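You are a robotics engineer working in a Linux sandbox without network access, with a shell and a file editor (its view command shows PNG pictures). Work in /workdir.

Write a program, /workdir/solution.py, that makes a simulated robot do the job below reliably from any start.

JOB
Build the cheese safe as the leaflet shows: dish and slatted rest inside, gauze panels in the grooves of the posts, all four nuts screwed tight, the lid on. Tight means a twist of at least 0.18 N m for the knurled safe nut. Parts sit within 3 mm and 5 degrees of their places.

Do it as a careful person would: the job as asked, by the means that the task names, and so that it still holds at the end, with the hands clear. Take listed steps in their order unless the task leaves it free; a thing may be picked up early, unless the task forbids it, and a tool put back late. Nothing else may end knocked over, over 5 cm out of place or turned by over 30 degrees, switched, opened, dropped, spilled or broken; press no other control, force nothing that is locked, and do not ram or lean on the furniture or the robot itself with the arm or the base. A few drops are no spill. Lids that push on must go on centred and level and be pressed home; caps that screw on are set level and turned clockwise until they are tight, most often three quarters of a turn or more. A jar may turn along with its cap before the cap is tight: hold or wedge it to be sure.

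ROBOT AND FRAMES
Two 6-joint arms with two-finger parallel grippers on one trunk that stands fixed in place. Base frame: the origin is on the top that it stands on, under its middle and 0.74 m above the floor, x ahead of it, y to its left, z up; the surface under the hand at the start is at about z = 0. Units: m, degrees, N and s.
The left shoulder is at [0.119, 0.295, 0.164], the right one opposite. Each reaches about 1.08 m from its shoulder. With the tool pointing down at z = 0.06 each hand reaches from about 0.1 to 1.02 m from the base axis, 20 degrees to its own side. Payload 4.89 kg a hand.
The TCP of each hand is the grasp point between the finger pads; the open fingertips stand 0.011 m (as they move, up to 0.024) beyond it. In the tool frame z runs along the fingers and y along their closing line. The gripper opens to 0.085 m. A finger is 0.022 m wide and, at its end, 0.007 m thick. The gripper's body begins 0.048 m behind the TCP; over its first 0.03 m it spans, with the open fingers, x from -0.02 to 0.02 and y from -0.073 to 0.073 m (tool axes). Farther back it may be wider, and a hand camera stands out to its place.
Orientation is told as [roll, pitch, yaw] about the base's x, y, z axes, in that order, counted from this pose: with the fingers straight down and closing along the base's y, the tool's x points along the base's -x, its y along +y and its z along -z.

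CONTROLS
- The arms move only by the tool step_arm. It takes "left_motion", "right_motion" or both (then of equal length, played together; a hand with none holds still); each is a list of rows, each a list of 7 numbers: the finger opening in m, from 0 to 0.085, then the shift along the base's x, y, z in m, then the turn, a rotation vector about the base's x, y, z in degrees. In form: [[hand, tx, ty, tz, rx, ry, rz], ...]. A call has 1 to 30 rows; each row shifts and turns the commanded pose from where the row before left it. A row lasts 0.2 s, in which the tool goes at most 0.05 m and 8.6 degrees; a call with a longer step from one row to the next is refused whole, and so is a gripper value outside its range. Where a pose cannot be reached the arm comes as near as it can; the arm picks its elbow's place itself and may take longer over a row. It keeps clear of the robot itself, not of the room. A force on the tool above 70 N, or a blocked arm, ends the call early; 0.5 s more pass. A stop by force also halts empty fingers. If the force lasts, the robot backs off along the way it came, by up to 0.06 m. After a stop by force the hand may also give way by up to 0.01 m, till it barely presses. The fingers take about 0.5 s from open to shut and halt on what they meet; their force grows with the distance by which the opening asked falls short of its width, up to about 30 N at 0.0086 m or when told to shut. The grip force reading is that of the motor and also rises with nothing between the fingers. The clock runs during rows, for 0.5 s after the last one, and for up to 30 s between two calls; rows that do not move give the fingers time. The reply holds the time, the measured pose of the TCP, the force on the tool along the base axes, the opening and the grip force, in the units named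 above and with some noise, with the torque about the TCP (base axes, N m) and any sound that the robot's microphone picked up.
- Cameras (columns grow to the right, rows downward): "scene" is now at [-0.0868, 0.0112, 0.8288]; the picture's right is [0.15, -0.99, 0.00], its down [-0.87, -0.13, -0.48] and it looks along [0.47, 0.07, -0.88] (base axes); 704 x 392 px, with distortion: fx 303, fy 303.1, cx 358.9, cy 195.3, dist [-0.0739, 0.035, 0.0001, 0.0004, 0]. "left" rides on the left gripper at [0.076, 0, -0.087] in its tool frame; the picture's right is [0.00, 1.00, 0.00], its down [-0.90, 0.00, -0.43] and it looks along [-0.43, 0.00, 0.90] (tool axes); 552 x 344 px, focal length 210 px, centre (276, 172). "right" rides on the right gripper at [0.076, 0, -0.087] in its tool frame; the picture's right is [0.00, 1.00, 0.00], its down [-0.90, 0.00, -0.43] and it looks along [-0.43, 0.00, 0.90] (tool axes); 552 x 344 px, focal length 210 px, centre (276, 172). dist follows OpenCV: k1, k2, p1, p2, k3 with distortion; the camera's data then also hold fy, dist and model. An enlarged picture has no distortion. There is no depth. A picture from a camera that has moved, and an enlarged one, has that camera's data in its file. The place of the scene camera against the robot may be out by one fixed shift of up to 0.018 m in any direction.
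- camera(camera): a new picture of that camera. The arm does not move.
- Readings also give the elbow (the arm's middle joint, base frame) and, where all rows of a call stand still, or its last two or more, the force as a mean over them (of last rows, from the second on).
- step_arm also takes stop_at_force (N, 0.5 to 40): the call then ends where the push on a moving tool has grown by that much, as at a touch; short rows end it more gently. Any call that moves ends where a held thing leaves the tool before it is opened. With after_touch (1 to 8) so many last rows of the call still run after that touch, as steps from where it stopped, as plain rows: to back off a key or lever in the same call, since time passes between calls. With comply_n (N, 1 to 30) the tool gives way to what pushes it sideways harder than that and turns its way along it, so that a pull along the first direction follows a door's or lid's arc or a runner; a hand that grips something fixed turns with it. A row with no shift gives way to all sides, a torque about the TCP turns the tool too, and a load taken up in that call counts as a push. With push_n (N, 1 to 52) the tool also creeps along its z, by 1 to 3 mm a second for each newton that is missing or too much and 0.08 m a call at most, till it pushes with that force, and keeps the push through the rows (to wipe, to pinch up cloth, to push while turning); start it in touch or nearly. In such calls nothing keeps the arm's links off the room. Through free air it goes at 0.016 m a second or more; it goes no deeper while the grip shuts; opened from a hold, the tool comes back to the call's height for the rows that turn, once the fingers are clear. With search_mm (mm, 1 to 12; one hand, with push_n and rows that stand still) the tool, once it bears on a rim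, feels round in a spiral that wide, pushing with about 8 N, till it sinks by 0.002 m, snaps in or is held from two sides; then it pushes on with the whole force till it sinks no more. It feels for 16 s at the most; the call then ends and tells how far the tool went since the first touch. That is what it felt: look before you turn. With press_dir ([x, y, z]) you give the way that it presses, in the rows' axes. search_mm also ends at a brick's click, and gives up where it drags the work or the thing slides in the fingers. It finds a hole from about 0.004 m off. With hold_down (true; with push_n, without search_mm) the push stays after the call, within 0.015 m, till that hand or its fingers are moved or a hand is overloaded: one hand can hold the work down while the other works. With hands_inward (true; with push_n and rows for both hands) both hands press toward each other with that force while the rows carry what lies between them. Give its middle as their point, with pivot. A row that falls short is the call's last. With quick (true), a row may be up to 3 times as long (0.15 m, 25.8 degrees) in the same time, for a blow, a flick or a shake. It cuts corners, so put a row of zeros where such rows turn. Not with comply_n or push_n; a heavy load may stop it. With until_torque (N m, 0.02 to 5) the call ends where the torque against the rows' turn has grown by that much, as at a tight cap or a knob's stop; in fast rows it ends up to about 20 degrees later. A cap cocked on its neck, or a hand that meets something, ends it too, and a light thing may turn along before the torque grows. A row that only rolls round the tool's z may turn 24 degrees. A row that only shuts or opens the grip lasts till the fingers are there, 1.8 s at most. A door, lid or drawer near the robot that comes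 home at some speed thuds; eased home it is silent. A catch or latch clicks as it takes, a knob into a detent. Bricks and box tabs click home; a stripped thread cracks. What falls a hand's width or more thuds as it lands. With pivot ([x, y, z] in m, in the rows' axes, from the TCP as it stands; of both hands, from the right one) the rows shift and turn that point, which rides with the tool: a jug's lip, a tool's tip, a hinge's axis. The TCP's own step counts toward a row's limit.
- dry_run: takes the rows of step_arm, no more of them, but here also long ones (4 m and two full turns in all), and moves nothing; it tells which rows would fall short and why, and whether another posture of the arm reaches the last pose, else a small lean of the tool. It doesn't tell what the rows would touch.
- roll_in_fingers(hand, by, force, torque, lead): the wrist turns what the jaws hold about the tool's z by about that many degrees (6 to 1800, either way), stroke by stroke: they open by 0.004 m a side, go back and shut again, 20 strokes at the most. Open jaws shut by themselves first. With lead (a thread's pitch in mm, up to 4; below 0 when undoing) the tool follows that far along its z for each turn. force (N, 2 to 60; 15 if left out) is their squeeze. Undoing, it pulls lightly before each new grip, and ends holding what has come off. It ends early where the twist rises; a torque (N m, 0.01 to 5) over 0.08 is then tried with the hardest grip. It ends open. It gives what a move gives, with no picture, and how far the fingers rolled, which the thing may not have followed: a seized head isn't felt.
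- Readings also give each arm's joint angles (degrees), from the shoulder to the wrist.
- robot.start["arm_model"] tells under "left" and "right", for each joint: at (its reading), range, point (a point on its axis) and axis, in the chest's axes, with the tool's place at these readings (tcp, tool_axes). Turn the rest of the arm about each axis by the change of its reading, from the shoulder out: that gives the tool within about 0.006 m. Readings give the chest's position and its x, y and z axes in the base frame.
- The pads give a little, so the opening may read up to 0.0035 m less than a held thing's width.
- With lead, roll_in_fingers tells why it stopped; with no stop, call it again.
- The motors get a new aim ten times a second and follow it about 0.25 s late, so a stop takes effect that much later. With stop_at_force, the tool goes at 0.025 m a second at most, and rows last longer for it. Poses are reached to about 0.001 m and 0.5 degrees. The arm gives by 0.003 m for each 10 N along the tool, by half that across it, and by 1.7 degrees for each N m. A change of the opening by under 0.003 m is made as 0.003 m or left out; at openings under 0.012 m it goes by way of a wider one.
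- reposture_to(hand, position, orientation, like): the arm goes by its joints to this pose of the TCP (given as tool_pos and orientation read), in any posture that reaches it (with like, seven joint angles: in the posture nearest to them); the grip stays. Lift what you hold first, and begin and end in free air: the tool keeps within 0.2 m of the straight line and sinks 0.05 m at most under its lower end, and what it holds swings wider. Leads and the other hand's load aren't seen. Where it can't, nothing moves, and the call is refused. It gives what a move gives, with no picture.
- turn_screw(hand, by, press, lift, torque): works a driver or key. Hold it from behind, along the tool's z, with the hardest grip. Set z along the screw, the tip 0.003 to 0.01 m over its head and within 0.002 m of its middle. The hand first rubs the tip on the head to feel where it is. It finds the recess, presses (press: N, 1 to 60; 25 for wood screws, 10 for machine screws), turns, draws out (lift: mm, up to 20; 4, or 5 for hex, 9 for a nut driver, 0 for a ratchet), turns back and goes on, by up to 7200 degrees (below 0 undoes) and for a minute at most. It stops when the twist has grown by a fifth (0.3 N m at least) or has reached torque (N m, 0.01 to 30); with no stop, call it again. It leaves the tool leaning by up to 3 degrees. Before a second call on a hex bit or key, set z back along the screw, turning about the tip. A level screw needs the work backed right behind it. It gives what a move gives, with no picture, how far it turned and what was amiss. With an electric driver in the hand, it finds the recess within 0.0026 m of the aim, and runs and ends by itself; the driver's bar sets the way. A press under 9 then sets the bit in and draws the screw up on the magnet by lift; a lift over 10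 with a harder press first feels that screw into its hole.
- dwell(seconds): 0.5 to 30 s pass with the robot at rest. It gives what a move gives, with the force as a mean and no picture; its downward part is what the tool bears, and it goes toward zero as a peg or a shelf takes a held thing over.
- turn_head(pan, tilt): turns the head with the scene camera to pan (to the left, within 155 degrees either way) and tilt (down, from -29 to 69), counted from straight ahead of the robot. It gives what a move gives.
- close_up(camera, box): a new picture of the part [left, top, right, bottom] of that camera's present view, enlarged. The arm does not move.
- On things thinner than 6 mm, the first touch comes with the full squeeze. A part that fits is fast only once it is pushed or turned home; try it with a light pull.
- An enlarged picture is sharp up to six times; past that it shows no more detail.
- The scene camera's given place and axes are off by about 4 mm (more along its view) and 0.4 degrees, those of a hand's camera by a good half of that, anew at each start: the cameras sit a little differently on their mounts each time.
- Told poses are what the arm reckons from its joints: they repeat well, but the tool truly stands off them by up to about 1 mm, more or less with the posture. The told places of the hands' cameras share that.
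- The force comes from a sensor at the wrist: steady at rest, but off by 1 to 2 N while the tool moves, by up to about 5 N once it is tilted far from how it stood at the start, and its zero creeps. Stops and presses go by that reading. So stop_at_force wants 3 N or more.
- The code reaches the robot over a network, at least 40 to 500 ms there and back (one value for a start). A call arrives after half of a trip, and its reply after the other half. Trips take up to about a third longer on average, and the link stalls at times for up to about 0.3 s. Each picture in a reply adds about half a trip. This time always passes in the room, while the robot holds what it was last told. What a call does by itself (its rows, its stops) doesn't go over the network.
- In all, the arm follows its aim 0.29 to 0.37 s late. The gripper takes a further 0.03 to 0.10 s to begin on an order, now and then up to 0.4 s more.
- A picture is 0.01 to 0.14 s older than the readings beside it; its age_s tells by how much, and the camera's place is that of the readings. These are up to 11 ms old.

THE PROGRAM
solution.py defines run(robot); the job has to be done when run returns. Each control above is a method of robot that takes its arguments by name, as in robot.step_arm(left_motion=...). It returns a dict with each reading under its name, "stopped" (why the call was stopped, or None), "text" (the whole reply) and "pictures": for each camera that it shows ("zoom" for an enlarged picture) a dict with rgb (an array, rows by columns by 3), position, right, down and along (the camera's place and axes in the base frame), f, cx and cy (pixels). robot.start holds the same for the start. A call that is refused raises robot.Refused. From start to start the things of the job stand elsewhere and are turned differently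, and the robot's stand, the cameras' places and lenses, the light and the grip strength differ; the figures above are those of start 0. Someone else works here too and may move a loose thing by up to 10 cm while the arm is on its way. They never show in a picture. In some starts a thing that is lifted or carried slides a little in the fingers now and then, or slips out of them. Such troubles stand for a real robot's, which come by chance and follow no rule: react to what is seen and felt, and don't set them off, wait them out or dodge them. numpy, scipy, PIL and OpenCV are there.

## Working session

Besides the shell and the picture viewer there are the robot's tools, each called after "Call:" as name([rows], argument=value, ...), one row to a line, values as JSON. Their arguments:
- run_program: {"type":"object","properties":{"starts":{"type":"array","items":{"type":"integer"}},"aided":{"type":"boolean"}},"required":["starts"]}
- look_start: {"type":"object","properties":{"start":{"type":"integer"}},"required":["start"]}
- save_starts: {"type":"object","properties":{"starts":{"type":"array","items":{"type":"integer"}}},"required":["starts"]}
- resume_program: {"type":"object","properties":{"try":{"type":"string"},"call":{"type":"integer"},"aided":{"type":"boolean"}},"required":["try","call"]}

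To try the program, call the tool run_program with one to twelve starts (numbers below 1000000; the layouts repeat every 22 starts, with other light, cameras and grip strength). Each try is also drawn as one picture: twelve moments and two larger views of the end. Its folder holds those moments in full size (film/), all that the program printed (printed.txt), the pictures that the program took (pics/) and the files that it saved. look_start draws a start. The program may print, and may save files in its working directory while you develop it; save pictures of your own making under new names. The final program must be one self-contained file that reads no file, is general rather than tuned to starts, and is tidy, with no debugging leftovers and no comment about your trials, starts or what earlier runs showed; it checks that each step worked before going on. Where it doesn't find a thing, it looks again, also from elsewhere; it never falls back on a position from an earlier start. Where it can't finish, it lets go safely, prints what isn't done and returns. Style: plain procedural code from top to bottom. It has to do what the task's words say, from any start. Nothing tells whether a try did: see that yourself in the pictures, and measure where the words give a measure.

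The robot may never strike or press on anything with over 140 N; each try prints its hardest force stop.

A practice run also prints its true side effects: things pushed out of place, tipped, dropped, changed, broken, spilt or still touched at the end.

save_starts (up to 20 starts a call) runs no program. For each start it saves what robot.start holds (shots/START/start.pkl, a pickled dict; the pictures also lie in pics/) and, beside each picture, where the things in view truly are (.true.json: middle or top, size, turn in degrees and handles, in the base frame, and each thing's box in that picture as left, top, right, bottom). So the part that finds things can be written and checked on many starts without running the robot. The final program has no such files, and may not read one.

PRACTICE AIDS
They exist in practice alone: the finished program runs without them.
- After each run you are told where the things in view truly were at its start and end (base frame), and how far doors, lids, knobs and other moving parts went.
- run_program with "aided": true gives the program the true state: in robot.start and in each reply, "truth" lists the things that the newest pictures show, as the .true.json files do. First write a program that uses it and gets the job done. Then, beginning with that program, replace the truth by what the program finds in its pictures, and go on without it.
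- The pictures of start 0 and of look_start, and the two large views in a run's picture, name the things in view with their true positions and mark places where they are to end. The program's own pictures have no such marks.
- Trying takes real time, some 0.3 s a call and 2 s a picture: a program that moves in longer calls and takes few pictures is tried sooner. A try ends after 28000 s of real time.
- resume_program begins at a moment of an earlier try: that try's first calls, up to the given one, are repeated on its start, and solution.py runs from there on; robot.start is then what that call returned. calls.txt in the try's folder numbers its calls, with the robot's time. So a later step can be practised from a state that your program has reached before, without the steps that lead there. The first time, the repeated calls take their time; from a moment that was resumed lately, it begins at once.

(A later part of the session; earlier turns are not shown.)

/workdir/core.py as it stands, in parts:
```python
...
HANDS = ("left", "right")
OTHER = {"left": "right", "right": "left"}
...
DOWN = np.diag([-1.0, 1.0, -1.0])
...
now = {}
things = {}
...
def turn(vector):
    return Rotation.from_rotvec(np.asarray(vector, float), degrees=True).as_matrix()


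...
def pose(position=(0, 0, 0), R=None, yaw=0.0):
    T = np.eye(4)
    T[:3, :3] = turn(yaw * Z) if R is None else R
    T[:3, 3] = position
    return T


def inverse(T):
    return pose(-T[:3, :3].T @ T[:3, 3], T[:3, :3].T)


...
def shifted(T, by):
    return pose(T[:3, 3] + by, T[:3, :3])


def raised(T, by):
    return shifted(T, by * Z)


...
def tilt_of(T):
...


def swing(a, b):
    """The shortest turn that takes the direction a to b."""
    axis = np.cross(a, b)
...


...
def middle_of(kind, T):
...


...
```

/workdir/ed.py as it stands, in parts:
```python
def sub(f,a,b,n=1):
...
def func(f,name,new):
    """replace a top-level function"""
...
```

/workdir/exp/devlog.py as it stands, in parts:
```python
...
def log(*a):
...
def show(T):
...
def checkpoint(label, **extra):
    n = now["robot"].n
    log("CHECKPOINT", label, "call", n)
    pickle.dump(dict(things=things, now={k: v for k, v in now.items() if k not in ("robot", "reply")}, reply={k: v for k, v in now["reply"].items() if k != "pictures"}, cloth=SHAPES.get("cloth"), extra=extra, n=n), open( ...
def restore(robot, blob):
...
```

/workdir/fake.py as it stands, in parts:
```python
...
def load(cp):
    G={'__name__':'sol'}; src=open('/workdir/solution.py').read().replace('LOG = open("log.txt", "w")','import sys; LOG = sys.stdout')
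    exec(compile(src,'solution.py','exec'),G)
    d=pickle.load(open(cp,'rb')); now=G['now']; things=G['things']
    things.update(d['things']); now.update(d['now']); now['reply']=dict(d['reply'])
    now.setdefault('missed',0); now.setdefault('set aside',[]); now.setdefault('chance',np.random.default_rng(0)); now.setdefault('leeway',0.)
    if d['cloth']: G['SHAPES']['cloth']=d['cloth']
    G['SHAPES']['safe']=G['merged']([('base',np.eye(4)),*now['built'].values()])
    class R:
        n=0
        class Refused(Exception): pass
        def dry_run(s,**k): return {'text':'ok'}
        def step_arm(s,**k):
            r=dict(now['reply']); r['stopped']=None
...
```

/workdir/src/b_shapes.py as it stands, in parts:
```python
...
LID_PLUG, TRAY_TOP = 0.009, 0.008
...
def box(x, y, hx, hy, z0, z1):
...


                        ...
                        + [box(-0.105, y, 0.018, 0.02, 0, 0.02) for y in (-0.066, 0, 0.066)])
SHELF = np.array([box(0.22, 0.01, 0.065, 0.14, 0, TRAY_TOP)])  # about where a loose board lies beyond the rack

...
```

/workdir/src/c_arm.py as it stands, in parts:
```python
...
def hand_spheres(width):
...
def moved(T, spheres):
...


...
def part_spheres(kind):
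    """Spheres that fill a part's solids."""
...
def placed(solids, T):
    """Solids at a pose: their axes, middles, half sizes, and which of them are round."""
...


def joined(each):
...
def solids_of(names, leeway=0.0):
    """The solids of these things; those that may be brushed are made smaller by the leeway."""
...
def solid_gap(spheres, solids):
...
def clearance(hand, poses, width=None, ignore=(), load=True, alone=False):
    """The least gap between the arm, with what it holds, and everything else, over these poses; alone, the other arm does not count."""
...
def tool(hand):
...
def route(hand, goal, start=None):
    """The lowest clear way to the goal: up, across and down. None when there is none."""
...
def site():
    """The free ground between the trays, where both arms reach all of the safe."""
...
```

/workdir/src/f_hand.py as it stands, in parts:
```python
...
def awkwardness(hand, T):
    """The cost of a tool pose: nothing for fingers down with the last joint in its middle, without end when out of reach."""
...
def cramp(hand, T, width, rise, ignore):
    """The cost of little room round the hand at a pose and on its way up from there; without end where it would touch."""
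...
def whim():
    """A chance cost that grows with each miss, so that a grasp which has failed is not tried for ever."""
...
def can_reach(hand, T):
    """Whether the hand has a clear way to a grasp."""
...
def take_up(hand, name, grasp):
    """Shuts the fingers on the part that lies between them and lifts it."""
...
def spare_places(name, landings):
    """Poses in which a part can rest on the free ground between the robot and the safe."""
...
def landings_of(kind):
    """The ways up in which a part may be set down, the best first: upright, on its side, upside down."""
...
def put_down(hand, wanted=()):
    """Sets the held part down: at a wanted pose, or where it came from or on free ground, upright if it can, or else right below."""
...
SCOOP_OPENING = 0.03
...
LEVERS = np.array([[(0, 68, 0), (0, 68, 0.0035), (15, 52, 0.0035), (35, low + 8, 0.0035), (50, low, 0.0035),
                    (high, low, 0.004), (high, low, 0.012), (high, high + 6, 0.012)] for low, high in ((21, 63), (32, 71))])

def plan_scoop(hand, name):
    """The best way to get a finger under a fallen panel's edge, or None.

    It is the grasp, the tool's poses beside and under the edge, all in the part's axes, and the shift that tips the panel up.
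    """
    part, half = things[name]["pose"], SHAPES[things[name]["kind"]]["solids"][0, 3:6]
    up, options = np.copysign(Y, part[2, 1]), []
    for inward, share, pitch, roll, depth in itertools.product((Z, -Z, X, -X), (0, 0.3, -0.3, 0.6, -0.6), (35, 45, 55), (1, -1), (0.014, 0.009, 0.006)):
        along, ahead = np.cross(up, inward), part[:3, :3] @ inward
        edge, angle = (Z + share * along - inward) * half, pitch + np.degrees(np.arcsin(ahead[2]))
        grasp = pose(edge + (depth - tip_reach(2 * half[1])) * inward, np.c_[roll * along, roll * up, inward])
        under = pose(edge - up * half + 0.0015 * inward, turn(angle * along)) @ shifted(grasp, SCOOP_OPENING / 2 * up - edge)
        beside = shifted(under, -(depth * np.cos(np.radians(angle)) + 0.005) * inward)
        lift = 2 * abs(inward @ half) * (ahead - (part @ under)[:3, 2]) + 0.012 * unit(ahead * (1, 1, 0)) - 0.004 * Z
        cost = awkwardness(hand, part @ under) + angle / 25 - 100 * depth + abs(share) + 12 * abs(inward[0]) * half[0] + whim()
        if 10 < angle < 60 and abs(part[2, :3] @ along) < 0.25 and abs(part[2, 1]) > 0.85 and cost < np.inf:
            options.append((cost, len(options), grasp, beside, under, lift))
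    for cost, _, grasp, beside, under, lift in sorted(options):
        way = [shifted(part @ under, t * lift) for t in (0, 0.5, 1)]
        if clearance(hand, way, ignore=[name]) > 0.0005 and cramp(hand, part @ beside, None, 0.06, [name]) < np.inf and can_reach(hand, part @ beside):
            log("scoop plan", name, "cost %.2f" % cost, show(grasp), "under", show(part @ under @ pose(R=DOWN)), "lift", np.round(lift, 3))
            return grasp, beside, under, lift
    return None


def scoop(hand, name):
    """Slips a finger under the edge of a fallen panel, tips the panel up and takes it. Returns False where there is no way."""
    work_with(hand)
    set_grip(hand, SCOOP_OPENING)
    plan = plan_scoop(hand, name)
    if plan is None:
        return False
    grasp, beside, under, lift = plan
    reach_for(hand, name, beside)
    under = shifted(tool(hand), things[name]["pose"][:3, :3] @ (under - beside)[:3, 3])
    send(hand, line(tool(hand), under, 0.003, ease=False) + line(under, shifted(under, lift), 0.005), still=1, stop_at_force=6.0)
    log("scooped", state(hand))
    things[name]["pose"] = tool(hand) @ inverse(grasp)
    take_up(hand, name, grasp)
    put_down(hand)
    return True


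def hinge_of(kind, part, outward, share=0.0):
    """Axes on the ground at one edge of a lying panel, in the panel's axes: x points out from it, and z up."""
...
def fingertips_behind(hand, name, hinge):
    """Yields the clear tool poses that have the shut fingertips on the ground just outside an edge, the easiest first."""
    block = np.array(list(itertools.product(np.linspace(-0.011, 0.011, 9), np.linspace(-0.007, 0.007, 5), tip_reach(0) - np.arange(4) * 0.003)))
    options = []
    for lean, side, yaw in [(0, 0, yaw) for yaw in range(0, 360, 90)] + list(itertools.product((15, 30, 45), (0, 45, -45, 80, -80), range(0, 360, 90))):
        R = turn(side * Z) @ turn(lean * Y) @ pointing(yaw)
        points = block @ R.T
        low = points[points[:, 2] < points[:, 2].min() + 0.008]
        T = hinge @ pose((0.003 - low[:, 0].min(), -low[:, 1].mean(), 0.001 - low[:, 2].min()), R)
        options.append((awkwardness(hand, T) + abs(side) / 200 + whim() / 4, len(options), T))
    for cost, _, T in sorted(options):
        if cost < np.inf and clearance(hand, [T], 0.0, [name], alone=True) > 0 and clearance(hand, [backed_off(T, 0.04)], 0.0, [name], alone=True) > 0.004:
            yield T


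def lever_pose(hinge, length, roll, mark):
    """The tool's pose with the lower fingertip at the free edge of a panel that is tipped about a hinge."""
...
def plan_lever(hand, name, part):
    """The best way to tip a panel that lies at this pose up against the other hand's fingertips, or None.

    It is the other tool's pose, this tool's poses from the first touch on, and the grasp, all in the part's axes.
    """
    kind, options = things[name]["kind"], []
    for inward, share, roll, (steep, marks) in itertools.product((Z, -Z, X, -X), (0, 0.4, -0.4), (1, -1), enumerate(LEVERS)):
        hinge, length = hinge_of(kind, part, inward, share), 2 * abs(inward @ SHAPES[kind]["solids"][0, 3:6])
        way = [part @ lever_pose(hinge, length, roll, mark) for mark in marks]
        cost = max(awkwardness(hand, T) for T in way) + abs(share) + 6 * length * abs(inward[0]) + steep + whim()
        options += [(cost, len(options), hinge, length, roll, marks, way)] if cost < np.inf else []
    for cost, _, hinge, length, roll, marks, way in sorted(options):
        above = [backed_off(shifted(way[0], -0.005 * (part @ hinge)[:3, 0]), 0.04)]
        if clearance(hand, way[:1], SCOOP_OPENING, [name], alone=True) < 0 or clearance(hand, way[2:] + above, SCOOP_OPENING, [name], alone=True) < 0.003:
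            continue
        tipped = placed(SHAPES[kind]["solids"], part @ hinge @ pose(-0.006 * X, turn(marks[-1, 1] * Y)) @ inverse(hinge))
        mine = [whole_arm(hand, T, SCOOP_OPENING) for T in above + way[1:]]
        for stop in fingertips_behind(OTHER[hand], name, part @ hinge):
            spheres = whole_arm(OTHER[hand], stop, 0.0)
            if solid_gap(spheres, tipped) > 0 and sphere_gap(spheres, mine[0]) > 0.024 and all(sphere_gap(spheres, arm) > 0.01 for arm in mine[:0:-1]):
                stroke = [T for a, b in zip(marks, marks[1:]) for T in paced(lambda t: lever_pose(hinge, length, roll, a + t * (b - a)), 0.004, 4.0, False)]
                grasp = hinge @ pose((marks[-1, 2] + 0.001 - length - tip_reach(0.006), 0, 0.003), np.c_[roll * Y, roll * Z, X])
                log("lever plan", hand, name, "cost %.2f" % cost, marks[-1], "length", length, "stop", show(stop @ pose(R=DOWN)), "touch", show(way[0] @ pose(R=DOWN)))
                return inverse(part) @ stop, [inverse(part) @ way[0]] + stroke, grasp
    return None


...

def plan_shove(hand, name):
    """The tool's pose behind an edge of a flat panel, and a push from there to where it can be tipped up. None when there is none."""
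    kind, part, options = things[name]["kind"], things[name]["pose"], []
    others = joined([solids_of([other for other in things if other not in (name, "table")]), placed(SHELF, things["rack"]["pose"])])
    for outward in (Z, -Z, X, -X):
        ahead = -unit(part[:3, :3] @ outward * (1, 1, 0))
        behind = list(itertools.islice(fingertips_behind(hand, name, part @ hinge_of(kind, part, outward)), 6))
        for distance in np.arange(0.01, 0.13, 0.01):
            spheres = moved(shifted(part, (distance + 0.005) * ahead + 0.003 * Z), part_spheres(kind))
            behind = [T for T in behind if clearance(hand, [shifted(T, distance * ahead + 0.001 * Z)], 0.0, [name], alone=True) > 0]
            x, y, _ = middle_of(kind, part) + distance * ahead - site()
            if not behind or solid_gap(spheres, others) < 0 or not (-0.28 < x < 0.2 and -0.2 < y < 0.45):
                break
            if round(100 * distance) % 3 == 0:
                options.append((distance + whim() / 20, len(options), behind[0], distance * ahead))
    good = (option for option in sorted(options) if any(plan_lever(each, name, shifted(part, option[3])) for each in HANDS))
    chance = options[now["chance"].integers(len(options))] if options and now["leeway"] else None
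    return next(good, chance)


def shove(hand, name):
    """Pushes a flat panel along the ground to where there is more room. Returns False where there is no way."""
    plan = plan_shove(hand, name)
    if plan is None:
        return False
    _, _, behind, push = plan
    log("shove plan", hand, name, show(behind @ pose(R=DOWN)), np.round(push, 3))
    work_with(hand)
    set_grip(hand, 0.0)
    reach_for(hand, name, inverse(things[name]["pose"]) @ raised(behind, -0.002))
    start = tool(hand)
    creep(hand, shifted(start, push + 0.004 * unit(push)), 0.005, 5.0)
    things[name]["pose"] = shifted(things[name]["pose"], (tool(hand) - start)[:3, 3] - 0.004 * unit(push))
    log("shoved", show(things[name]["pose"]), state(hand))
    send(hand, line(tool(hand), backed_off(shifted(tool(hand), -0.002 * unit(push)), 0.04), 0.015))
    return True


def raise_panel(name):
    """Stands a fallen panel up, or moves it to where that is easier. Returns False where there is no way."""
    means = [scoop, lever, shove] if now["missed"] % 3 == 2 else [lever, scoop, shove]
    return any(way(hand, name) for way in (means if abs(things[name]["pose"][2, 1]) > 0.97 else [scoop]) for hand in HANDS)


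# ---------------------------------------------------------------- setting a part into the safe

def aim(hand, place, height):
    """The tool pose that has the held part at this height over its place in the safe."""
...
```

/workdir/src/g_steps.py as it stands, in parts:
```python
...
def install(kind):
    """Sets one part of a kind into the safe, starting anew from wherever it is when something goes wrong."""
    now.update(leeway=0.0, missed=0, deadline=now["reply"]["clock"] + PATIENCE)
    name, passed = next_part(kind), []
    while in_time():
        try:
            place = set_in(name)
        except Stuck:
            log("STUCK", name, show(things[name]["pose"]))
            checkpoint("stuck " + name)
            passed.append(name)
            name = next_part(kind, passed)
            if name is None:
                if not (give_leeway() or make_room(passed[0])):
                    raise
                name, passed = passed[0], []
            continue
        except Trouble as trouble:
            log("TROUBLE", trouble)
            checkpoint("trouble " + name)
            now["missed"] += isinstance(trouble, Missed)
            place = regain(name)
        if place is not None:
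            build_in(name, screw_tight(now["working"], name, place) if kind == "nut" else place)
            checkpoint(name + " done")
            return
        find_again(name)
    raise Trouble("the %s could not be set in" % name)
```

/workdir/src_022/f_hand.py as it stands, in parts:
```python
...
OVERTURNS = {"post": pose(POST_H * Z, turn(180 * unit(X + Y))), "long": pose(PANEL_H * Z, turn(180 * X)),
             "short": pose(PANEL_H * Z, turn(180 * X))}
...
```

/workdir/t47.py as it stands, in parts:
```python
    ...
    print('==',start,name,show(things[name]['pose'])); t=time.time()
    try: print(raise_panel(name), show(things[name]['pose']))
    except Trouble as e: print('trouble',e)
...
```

```bash
cd /workdir && python3 - <<'E'
from ed import *
sub('b_shapes.py','box(0.22, 0.01, 0.065, 0.14, 0, TRAY_TOP)','box(0.215, 0.005, 0.075, 0.15, 0, TRAY_TOP)')
sub('f_hand.py','''        if clearance(hand, way, ignore=[name]) > 0.0005 and cramp(hand, part @ beside, None, 0.06, [name]) < np.inf and can_reach(hand, part @ beside):
''','''        room = min(clearance(hand, way, ignore=[name]), solid_gap(moved(part @ beside, hand_spheres(SCOOP_OPENING)), shelf()))
        if room > 0.0005 and cramp(hand, part @ beside, None, 0.06, [name]) < np.inf and can_reach(hand, part @ beside):
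''')
sub('f_hand.py','placed(SHELF, things["rack"]["pose"])])','shelf()])')
sub('f_hand.py','''def plan_scoop(''','''def shelf():
    """The room in which a loose board lies beyond the rack."""
    return placed(np.array([box(0.215, 0.005, 0.075, 0.15, 0, TRAY_TOP)]), things["rack"]["pose"])


def plan_scoop(''')
sub('b_shapes.py','''SHELF = np.array([box(0.215, 0.005, 0.075, 0.15, 0, TRAY_TOP)])  # about where a loose board lies beyond the rack
''','')
func('f_hand.py','raise_panel','''def raise_panel(name):
    """Stands a fallen panel up, or moves it to where that is easier, by the means least tried. Returns False where there is none."""
    means = [lever, scoop, shove] if abs(things[name]["pose"][2, 1]) > 0.97 else [scoop]
    for way, hand in itertools.product(sorted(means, key=now["tried"].count), HANDS):
        now["tried"].append(way)
        if way(hand, name):
            return True
        now["tried"].pop()
    return False''')
sub('g_steps.py','now.update(leeway=0.0, missed=0, deadline','now.update(leeway=0.0, missed=0, tried=[], deadline')
E
sed -i "s/now.setdefault('missed',0);/now.setdefault('missed',0); now['tried']=[];/" fake.py
sed -i 's/if k not in ("robot", "reply")}, reply/if k not in ("robot", "reply", "tried")}, reply/g' exp/devlog.py; grep -c '"tried"' exp/devlog.py
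./build.sh src/z_run.py; cat > t49.py <<'E'
from t44 import *
d='runs/040_start268'; ms=re.findall(r'CHECKPOINT trouble.* call (\d+)',open(d+'/log.txt').read())
G=load(d+'/cp_%s.pkl'%ms[-1]); globals().update({k:v for k,v in G.items() if k[:2]!='__'})
now['leeway']=0.; now['missed']=0
def pd(hand):
    held=now['held'][hand]; print('held',show(held['pose']),show(tool(hand)@pose(R=DOWN)),clearance(hand,[tool(hand)]),show(tool('right')@pose(R=DOWN)))
    spare=[p for l in landings_of('long') for p in spare_places(held['name'],l)]
    spare.sort(key=lambda place: awkwardness(hand, place @ inverse(held["pose"])) + 2 * (tilt_of(place) > 5))
    for p in spare[:8]:
        g=raised(p@inverse(held['pose']),.03); print(show(p),'%.2f %.4f'%(awkwardness(hand,g),clearance(hand,[g])),route(hand,g) is not None)
    for h in np.arange(0,.2,.02): print(h,'%.4f'%clearance(hand,[raised(tool(hand),h)]),end='; ')
G['put_down']=pd
raise_panel('long 0')
E
python3 t49.py 2>&1 | cut -c1-260 | tail -11; python3 t47.py 2>&1 | grep -A8 "== 277"| cut -c1-200
```

```text
2
1270.3 closed tool [601.1 387.3 121.1 | -20.5 -0.0 41.3] F [2.4, -0.8, 0.5] T [0.05, 0.23, 0.07] w 0.0060 g 0
held [35.0 -0.0 11.4 | 0.0 0.0 -0.0] [601.1 387.3 156.1 | -20.5 -0.0 41.3] 0.043125659147569745 [500.0 -301.0 370.0 | 0.0 0.0 0.0]
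[240.0 99.0 0.0 | 0.0 0.0 45.0] inf -0.0892 False
[240.0 99.0 0.0 | 0.0 0.0 90.0] inf -0.0902 False
[240.0 99.0 0.0 | 0.0 0.0 135.0] inf -1.0000 False
[240.0 99.0 0.0 | 0.0 0.0 -135.0] inf -0.0887 False
[240.0 99.0 0.0 | 0.0 0.0 -90.0] inf -0.0888 False
[240.0 99.0 0.0 | 0.0 0.0 -45.0] inf -0.0889 False
[240.0 -1.0 0.0 | 0.0 0.0 45.0] inf -0.0876 False
[240.0 -1.0 0.0 | 0.0 0.0 135.0] inf -1.0000 False
0.0 0.0431; 0.02 0.0619; 0.04 0.0615; 0.06 0.0600; 0.08 0.0600; 0.1 0.0600; 0.12 0.0610; 0.14 0.0673; 0.16 0.0781; 0.18 0.0920; 
== 277 short 2 [466.0 324.4 8.7 | -88.0 -5.7 67.9]
False [466.0 324.4 8.7 | -88.0 -5.7 67.9]
cpu 10.4
== 261 long 1 [176.2 45.3 2.5 | -90.0 0.1 135.0]
 686.4 lever plan right long 1 cost 2.56 [6.3e+01 6.9e+01 1.2e-02] length 0.175 stop [63.7 84.7 26.5 | 0.1 -15.1 -90.0] touch [195.9 -51.4 30.7 | 21.9 0.0 45.0]
 699.8 at grasp long 1 [0.0 0.0 0.0 | 0.0 0.0 0.0] tool [63.7 84.7 24.5 | 0.1 -15.1 -90.0] F [0.2, 0.8, -1.5] T [-0.14, 0.06, 0.03] w 0.0060 g 0
 708.7 at grasp long 1 [0.0 0.0 0.0 | -0.0 0.0 0.0] tool [199.4 -55.0 28.7 | 21.9 0.0 45.0] F [-1.5, 2.0, -0.4] T [-0.14, -0.07, 0.07] w 0.0300 g 0
 711.8 lever touch [-0.0 13.2 7.5 | 0.0 0.0 0.0] tool [185.3 -40.8 28.7 | 21.9 0.0 45.0] F [-1.5, 2.0, -0.4] T [-0.14, -0.07, 0.07] w 0.0300 g 0 stop tool [63.7 84.7 24.5 | 0.1 -15.1 -90.0] F [0.2, 0.
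 726.5 levered tool [111.1 33.4 171.6 | 20.9 0.0 45.0] F [-1.5, 2.0, -0.4] T [-0.14, -0.07, 0.07] w 0.0300 g 0 stop tool [63.7 84.7 24.5 | 0.1 -15.1 -90.0] F [0.2, 0.8, -1.5] T [-0.14, 0.06, 0.03] w 0
```

```bash
cd /workdir && python3 - <<'E'
from ed import *
sub('f_hand.py','''def scoop(hand, name):''','''def take_tipped(hand, name, grasp):
    """Takes a panel whose raised edge lies between the open fingers; where that is a rail, it counts as the upper one."""
    if grasp[2, 2] > 0.5:
        grasp = inverse(OVERTURNS[things[name]["kind"]]) @ grasp
    things[name]["pose"] = tool(hand) @ inverse(grasp)
    take_up(hand, name, grasp)


def scoop(hand, name):''')
sub('f_hand.py','''    things[name]["pose"] = tool(hand) @ inverse(grasp)
    take_up(hand, name, grasp)
    put_down(hand)''','''    take_tipped(hand, name, grasp)
    put_down(hand)''')
sub('f_hand.py','''        things[name]["pose"] = tool(hand) @ inverse(grasp)
        take_up(hand, name, grasp)
    finally''','''        take_tipped(hand, name, grasp)
    finally''')
sub('f_hand.py','''clearance(hand, [T], 0.0, [name], alone=True) > 0 and''','''clearance(hand, [T], 0.0, [name], alone=True) > -0.0015 and''')
sub('f_hand.py','''clearance(hand, way[:1], SCOOP_OPENING, [name], alone=True) < 0 or''','''clearance(hand, way[:1], SCOOP_OPENING, [name], alone=True) < -0.001 or''')
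func('f_hand.py','plan_shove','''def plan_shove(hand, name):
    """The tool's pose behind an edge of a flat panel, and a push from there to where it can be tipped up. None when there is none.

    With leeway, any free push will do.
    """
    kind, part, options = things[name]["kind"], things[name]["pose"], []
    middle = middle_of(kind, part)
    level = pose(middle, swing(part[:3, 1], np.copysign(Z, part[2, 1]))) @ shifted(part, -middle)
    others = joined([solids_of([other for other in things if other not in (name, "table")]), shelf()])
    for outward in (Z, -Z, X, -X):
        ahead = -level[:3, :3] @ outward
        behind = list(itertools.islice(fingertips_behind(hand, name, part @ hinge_of(kind, part, outward)), 6))
        for centimetres in range(1, 13):
            push = 0.01 * centimetres * ahead
            behind = [T for T in behind if clearance(hand, [shifted(T, push + 0.002 * Z)], 0.0, [name], alone=True) > 0]
            x, y, _ = middle + push - site()
            room = solid_gap(moved(shifted(level, push + 0.005 * ahead + 0.003 * Z), part_spheres(kind)), others)
            if not behind or room < 0 or not (-0.28 < x < 0.2 and -0.2 < y < 0.45):
                break
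            options += [(behind[0], push)] * (centimetres % 3 == 0)
    options.sort(key=lambda option: np.linalg.norm(option[1]) + whim() / 20)
    good = (option for option in options if any(plan_lever(each, name, shifted(level, option[1])) for each in HANDS))
    return next(good, options[now["chance"].integers(len(options))] if options and now["leeway"] else None)''')
sub('f_hand.py','_, _, behind, push = plan','behind, push = plan')
E
./build.sh src/z_run.py; python3 t47.py 2>&1 | grep -v "at grasp\|lever touch\|levered\|closed"| cut -c1-200; cat > t49.py <<'E'
from t44 import *
d='runs/040_start277'; ms=re.findall(r'CHECKPOINT trouble.* call (\d+)',open(d+'/log.txt').read())
G=load(d+'/cp_%s.pkl'%ms[-1]); globals().update({k:v for k,v in G.items() if k[:2]!='__'})
now['leeway']=0.; now['missed']=0; name='short 2'; kind='short'; part=things[name]['pose']
for hand in HANDS:
  for inward in (Z,-Z,X,-X):
   for share in (0,.4,-.4):
    hinge=hinge_of(kind,part,inward,share); out=[]
    for roll in (1,-1):
      for marks in LEVERS:
        way=[part@lever_pose(hinge,.109,roll,m) for m in marks]
        out.append('%.1f/%.0f/%.0f'%(max(awkwardness(hand,T) for T in way),1e3*clearance(hand,way[:1],.03,[name],alone=True),1e3*clearance(hand,way[2:],.03,[name],alone=True)))
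    print(hand,np.round(part[:3,:3]@inward,2),share,out,len(list(fingertips_behind(OTHER[hand],name,part@hinge))))
E
python3 t49.py 2>&1 | sed "s/'//g"
```

```text
== 268 long 0 [515.6 431.5 11.4 | -90.5 0.0 -138.7]
1232.6 lever plan left long 0 cost 1.81 [6.3e+01 6.9e+01 1.2e-02] length 0.109 stop [623.2 356.5 34.8 | 0.4 -30.3 86.1] touch [545.4 450.6 39.4 | -21.5 -0.0 41.3]
True [180.0 99.0 -4.0 | 0.0 0.0 135.0]
cpu 2.8
== 277 short 2 [466.0 324.4 8.7 | -88.0 -5.7 67.9]
False [466.0 324.4 8.7 | -88.0 -5.7 67.9]
cpu 12.6
== 261 long 1 [176.2 45.3 2.5 | -90.0 0.1 135.0]
 686.4 lever plan right long 1 cost 2.56 [6.3e+01 6.9e+01 1.2e-02] length 0.175 stop [63.7 84.7 26.5 | 0.1 -15.1 -90.0] touch [195.9 -51.4 30.7 | 21.9 0.0 45.0]
True [278.5 -12.0 83.5 | 135.0 90.0 0.0]
cpu 14.4
old tray
== 241 short 3 [362.9 393.9 17.0 | -85.5 6.8 82.5]
 869.9 lever plan left short 3 cost 3.14 [7.1e+01 7.7e+01 1.2e-02] length 0.109 stop [308.7 329.6 52.2 | 10.9 -42.8 119.7] touch [318.1 453.1 43.1 | -28.8 4.5 -8.0]
True [218.5 61.7 50.5 | -45.0 -90.0 0.0]
cpu 4.7
left [-0.93  0.37  0.03] 0 [1.6/-29/-12, 1.4/-29/-9, 1.6/-21/-8, 1.4/-21/-3] 0
left [-0.93  0.37  0.03] 0.4 [1.6/-27/-17, 1.4/-27/-17, 1.6/-25/-8, 1.4/-25/-8] 0
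left [-0.93  0.37  0.03] -0.4 [1.6/-30/-13, 1.4/-30/-9, 1.6/-1/-8, 1.4/-1/8] 0
left [ 0.93 -0.37 -0.03] 0 [inf/-1000/-1000, inf/-1000/-1000, inf/-1000/-1000, inf/-1000/-1000] 6
left [ 0.93 -0.37 -0.03] 0.4 [inf/-1000/-1000, inf/-1000/-1000, inf/-1000/-1000, inf/-1000/-1000] 7
left [ 0.93 -0.37 -0.03] -0.4 [inf/-1000/-1000, inf/-1000/-1000, inf/-1000/-1000, inf/-1000/-1000] 2
left [0.37 0.92 0.1 ] 0 [inf/-20/-29, 1.3/-20/-17, inf/-1000/-1000, inf/-1000/-1000] 5
left [0.37 0.92 0.1 ] 0.4 [inf/-34/-30, 1.3/-34/-30, inf/-1000/-1000, inf/-1000/-1000] 3
left [0.37 0.92 0.1 ] -0.4 [inf/-15/-1000, 1.3/-15/-17, inf/-1000/-1000, inf/-1000/-1000] 5
left [-0.37 -0.92 -0.1 ] 0 [1.5/7/32, 1.3/7/27, 1.4/7/32, 1.2/7/27] 0
left [-0.37 -0.92 -0.1 ] 0.4 [1.5/7/32, 1.3/7/32, 1.4/7/32, 1.2/7/32] 0
left [-0.37 -0.92 -0.1 ] -0.4 [1.5/8/33, 1.3/8/21, 1.4/8/33, 1.2/8/21] 0
right [-0.93  0.37  0.03] 0 [inf/-29/-1000, 1.3/-29/-9, inf/-21/-1000, inf/-21/-3] 25
right [-0.93  0.37  0.03] 0.4 [1.6/-27/-17, 1.3/-27/-17, 1.7/-25/-8, inf/-25/-8] 23
right [-0.93  0.37  0.03] -0.4 [inf/-30/-1000, inf/-30/-1000, inf/-1/-1000, inf/-1/-1000] 32
right [ 0.93 -0.37 -0.03] 0 [inf/-1000/-1000, inf/-1000/-1000, 1.4/-36/-61, 1.1/-36/-61] 24
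right [ 0.93 -0.37 -0.03] 0.4 [inf/-1000/-1000, inf/-1000/-1000, 1.4/-35/-61, 1.1/-35/-61] 28
right [ 0.93 -0.37 -0.03] -0.4 [inf/-1000/-1000, inf/-1000/-1000, 1.4/-35/-58, 1.1/-35/-58] 17
right [0.37 0.92 0.1 ] 0 [inf/-20/-29, 1.5/-20/-21, inf/-20/-29, 1.5/-20/-21] 53
right [0.37 0.92 0.1 ] 0.4 [inf/-34/-30, 1.5/-34/-30, inf/-34/-30, 1.5/-34/-30] 50
right [0.37 0.92 0.1 ] -0.4 [inf/-15/-31, 1.5/-15/-31, inf/-20/-31, 1.5/-20/-31] 53
right [-0.37 -0.92 -0.1 ] 0 [inf/-1000/-1000, inf/-1000/-1000, inf/-1000/-1000, inf/-1000/-1000] 0
right [-0.37 -0.92 -0.1 ] 0.4 [inf/-1000/-1000, inf/-1000/-1000, inf/-1000/-1000, inf/-1000/-1000] 0
right [-0.37 -0.92 -0.1 ] -0.4 [inf/-1000/-1000, inf/-1000/-1000, inf/-1000/-1000, inf/-1000/-1000] 0
```

```bash
cd /workdir && python3 - <<'E'
from ed import *
sub('f_hand.py','''    for outward in (Z, -Z, X, -X):
        ahead = -level[:3, :3] @ outward
        behind = list(itertools.islice(fingertips_behind(hand, name, part @ hinge_of(kind, part, outward)), 6))
        for centimetres in range(1, 13):
            push = 0.01 * centimetres * ahead
''','''    edges = [(outward, list(itertools.islice(fingertips_behind(hand, name, part @ hinge_of(kind, part, outward)), 8))) for outward in (Z, -Z, X, -X)]
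    for (outward, behind), slant in itertools.product(edges, (0, 18, -18)):
        ahead = -turn(slant * Z) @ level[:3, :3] @ outward
        for centimetres in range(1, 17):
            push = 0.01 * centimetres * ahead
''')
sub('f_hand.py','''            options += [(behind[0], push)] * (centimetres % 3 == 0)
    options.sort(key=lambda option: np.linalg.norm(option[1]) + whim() / 20)
    good = (option for option in options if any(''','''            options += [(centimetres + abs(slant) / 4 + 5 * whim(), behind[0], push)] * (centimetres in (3, 6, 10, 16))
    options = [option[1:] for option in sorted(options, key=lambda option: option[0])]
    good = (option for option in options[:16] if any(''')
E
./build.sh src/z_run.py; cat > t49.py <<'E'
from t44 import *
d='runs/040_start277'; ms=re.findall(r'CHECKPOINT trouble.* call (\d+)',open(d+'/log.txt').read())
G=load(d+'/cp_%s.pkl'%ms[-1]); globals().update({k:v for k,v in G.items() if k[:2]!='__'})
now['leeway']=0.; now['missed']=0; name='short 2'; kind='short'; part=things[name]['pose']
pl=plan_lever
def spy(h,n,T):
    r=pl(h,n,T); print(h,np.round(middle_of(kind,T),3),r is not None); return r
G['plan_lever']=spy
for h in HANDS: print(plan_shove(h,name))
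E
python3 t49.py 2>&1 | sed "s/'//g" | cut -c1-200
```

```text
left [0.388 0.356 0.011] False
right [0.388 0.356 0.011] False
left [0.445 0.343 0.011] False
right [0.445 0.343 0.011] False
left [0.386 0.347 0.011] False
right [0.386 0.347 0.011] False
left [0.393 0.364 0.011] False
right [0.393 0.364 0.011] False
left [0.475 0.34  0.011] False
right [0.475 0.34  0.011] False
left [0.515 0.338 0.011] False
right [0.515 0.338 0.011] False
left [0.575 0.333 0.011] False
right [0.575 0.333 0.011] False
None
left [0.388 0.356 0.011] False
right [0.388 0.356 0.011] False
left [0.386 0.347 0.011] False
right [0.386 0.347 0.011] False
left [0.393 0.364 0.011] False
right [0.393 0.364 0.011] False
None
```

```bash
cd /workdir && ls && wc -l src/*.py && cat build.sh && cat exp/drop.py && cat exp/h1.py
```

```text
__pycache__
build.sh
core.py
core0.py
dev.py
ed.py
exp
fake.py
lg.sh
lib0.py
mont.py
nuts_tab.py
pics
reach_nuts.py
runs
shots
sm.sh
solution.py
src
src_018
src_022
src_026
src_030
src_035
src_038
src_039hook
src_039pre
src_040
start0
t1.py
t10.py
t11.py
t12.py
t13.py
t14.py
t15.py
t16.py
t17.py
t18.py
t19.py
t2.py
t20.py
t21.py
t22.py
t23.py
t24.py
t25.py
t26.py
t27.py
t28.py
t29.py
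t3.py
t30.py
t31.py
t32.py
t33.py
t34.py
t35.py
t36.py
t37.py
t38.py
t39.py
t4.py
t40.py
t41.py
t42.py
t43.py
t44.py
t45.py
t46.py
t47.py
t48.py
t49.py
t5.py
t6.py
t7.py
t8.py
t9.py
t_col.py
tab.py
tb.py
v
why.py
   110 src/a_head.py
   180 src/b_shapes.py
   370 src/c_arm.py
   456 src/d_see.py
   282 src/e_find.py
   640 src/f_hand.py
   257 src/g_steps.py
    31 src/z_run.py
  2326 total
#!/bin/bash
# usage: build.sh [experiment file]; with CP=path/to/cp.pkl the state is embedded as BLOB. Without arguments: final file.
cat src/[a-y]_*.py > core0.py
cat core0.py exp/devlog.py | sed 's/^LOG = open("log.txt", "w")/import sys; LOG = sys.stdout/' > core.py
if [ -n "$1" ]; then
  cat core0.py exp/devlog.py "$@" > solution.py
  if [ -n "$CP" ]; then python3 -c "
import sys,base64,zlib
print('BLOB = %r' % base64.b64encode(zlib.compress(open('$CP','rb').read())))" >> solution.py; fi
else cat core0.py src/z_run.py | grep -v -E '^\s*(log|checkpoint)\(|# dev$' > solution.py; fi
python3 -m py_compile solution.py
# practice harness: lets parts fall on purpose to exercise the recovery
RNG = [None]
LEFT = {}
WORD = {"post": "post", "nut": "nut", "long": "long", "short": "short", "dish": "dish", "rest": "rest", "lid": "lid", "frame": "frame"}
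HOME = {}
NEAR = [0.55]
_line_up, _locate = line_up, locate
def drop(hand, goal):
    rng, held = RNG[0], now["held"][hand]
    name = held["name"]; way = None
    HOME[name] = things[name]["from"]
    if rng.random() < NEAR[0]:
        G = shifted(HOME[name], (rng.normal() * 0.001, rng.normal() * 0.001, rng.uniform(0.025, 0.16))) @ inverse(held["pose"])
        way = clearance(hand, [G]) > 0 and route(hand, G)
    if not way:
        way = route(hand, goal) or detour(hand, goal) or [tool(hand)] * 3
        way = way[:max(2, int(len(way) * rng.uniform(0.15, 0.9)))]
    rows = rows_for(hand, way)
    for r in rows[-1:]: r[0] = opening(hand) + 0.006
    rows.append([rows[-1][0], 0, 0, 0, 0, 0, 0])
    for i in range(0, len(rows), 30): take_in(now["robot"].step_arm(**{hand + "_motion": rows[i:i + 30]}))
    now["held"][hand] = None; now["grip"][hand] = rows[-1][0]
    log("DROPPED", name, show(things[name]["pose"]))
    raise Trouble("dropped")
class Done(Exception): pass
FAKE = set()
def line_up(hand, place, height):
    name = now["held"][hand]["name"]; kind = things[name]["kind"]
    LEFT.setdefault(name, DROPS.get(kind, 0))
    if LEFT[name] > 0:
        LEFT[name] -= 1
        drop(hand, aim(hand, place, height + 0.012))
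    if kind in FAKE:
        put_down(hand); raise Done()
    _line_up(hand, place, height)
def locate(name, kind, near):
    try: _locate(name, kind, near)
    finally:
        m = middle_of(kind, things[name]["pose"]) if name in things else near
        L = sorted([t for t in now.get("truth") or [] if WORD.get(kind, "base") in t["name"]], key=lambda t: np.linalg.norm(np.array(t["centre"]) - m))
        log("LOCATED" if name in things else "LOST", name, np.round(m, 3), "tilt %.0f" % (tilt_of(things[name]["pose"]) if name in things else -1), "TRUE", [(t["centre"], t["yaw"], t["tilt"]) for t in L[:1]])
def attempt(kind):
    try: install(kind)
    except Done: log("FAKE DONE", kind)
    except Trouble as t:
        log("GAVE UP", kind, t); checkpoint("gave up")
        for h in HANDS:
            if now["held"][h]: lift_clear(h); put_down(h)
TRIES = 16
def start(robot):
    robot = Counting(robot); begin(robot); now["keep"] = True
    RNG[0] = np.random.default_rng(int(abs(robot.start["left_tool_pos"][0] + robot.start["right_tool_pos"][1]) * 1e4))
    get_ready(); checkpoint("ready")
DROPS = {}
LIMIT = 380
MODE = [0]
_send = send
def send(hand, poses, still=2, **o):
    if o.get("push_n") == 8.0 and MODE[0] == 1:
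        n = len(poses); log("position mode")
        return _send(hand, [raised(T, 0.0012 * min(k / 15, 1)) for k, T in enumerate(poses)], still)
    if o.get("push_n") == 8.0 and MODE[0] == 2: o["push_n"] = 12.0
    try: return _send(hand, poses, still, **o)
    except now["robot"].Refused as e:
        log("REFUSED", e); o.pop("press_dir", None)
        if o.get("push_n") == 6.0: return _send(hand, poses, still, **o)
        return _send(hand, poses, still)
def truth(name):
    kind = things[name]["kind"]; m = middle_of(kind, things[name]["pose"])
    L = sorted([t for t in now.get("truth") or [] if kind in t["name"]], key=lambda t: np.linalg.norm(np.array(t["centre"]) - m))
    log("STATE", name, np.round(m, 3), show(things[name]["pose"]), "TRUE", [(t["centre"], t["yaw"], t["tilt"]) for t in L[:1]])
def lay(kind, on_rack):
    rng = RNG[0]; name = next_part(kind)
    places = [raised(p, 0.012) for p in spare_places(name, [turn(s * 40 * X) for s in (1, -1)])]
    rng.shuffle(places)
    hand, k = take_for(name, places[:14], 0.02)
    if not hand: hand, k = take_for(name, places, 0.02)
    if not hand: return log("NO LAY", kind)
    travel(hand, places[k] @ inverse(now["held"][hand]["pose"]))
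    now["held"][hand] = None; del things[name]["from"]; set_grip(hand, 0.085)
    send(hand, line(tool(hand), raised(tool(hand), 0.1)))
    log("DROPPED", name, show(things[name]["pose"]))
    find_again(name); truth(name)
    for _ in range(5):
        if abs(things[name]["pose"][2, 1]) < 0.98 or now["reply"]["clock"] > LIMIT: break
        checkpoint("flat " + name)
        for hand in HANDS:
            work_with(hand)
            if tip_up(hand, name): log("TIPPED mode", MODE[0]); MODE[0] = (MODE[0] + 1) % 3; break
            if drag(hand, name): log("DRAGGED"); break
        else: return log("NO WAY")
        find_again(name); truth(name)
    if tilt_of(things[name]["pose"]) < 5 or tilt_of(things[name]["pose"]) > 175:
        log("STANDS", name)
        if now["reply"]["clock"] < LIMIT - 50:
            hand, k = take_for(name, [things[name]["pose"]], 0.02)
            log("TAKEN", hand)
            if hand:
                home = [things["rack"]["pose"] @ T for kk, T in RACK if kk == kind and all(apart(things["rack"]["pose"] @ T, t["pose"])[0] > 0.02 for n, t in things.items() if t["kind"] == kind and n != name)]
                put_down(hand, home + [h @ pose(yaw=180) for h in home] + [h @ OVERTURNS[kind] for h in home] + [h @ OVERTURNS[kind] @ pose(yaw=180) for h in home]); find_again(name)
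def run(robot):
    def body():
        start(robot); rng = RNG[0]; MODE[0] = int(rng.integers(3))
        for kind in (["long", "short", "long"] if rng.random() < 0.5 else ["short", "long", "short"]):
            if now["reply"]["clock"] > LIMIT - 100: break
            log("MODE", kind); now.update(leeway=0.0, missed=0, deadline=LIMIT + 30)
            try: lay(kind, False)
            except Exception as t:
                log("HARNESS", traceback.format_exc())
                for h in HANDS:
                    if now["held"][h]: lift_clear(h); put_down(h)
    guarded(body)
```

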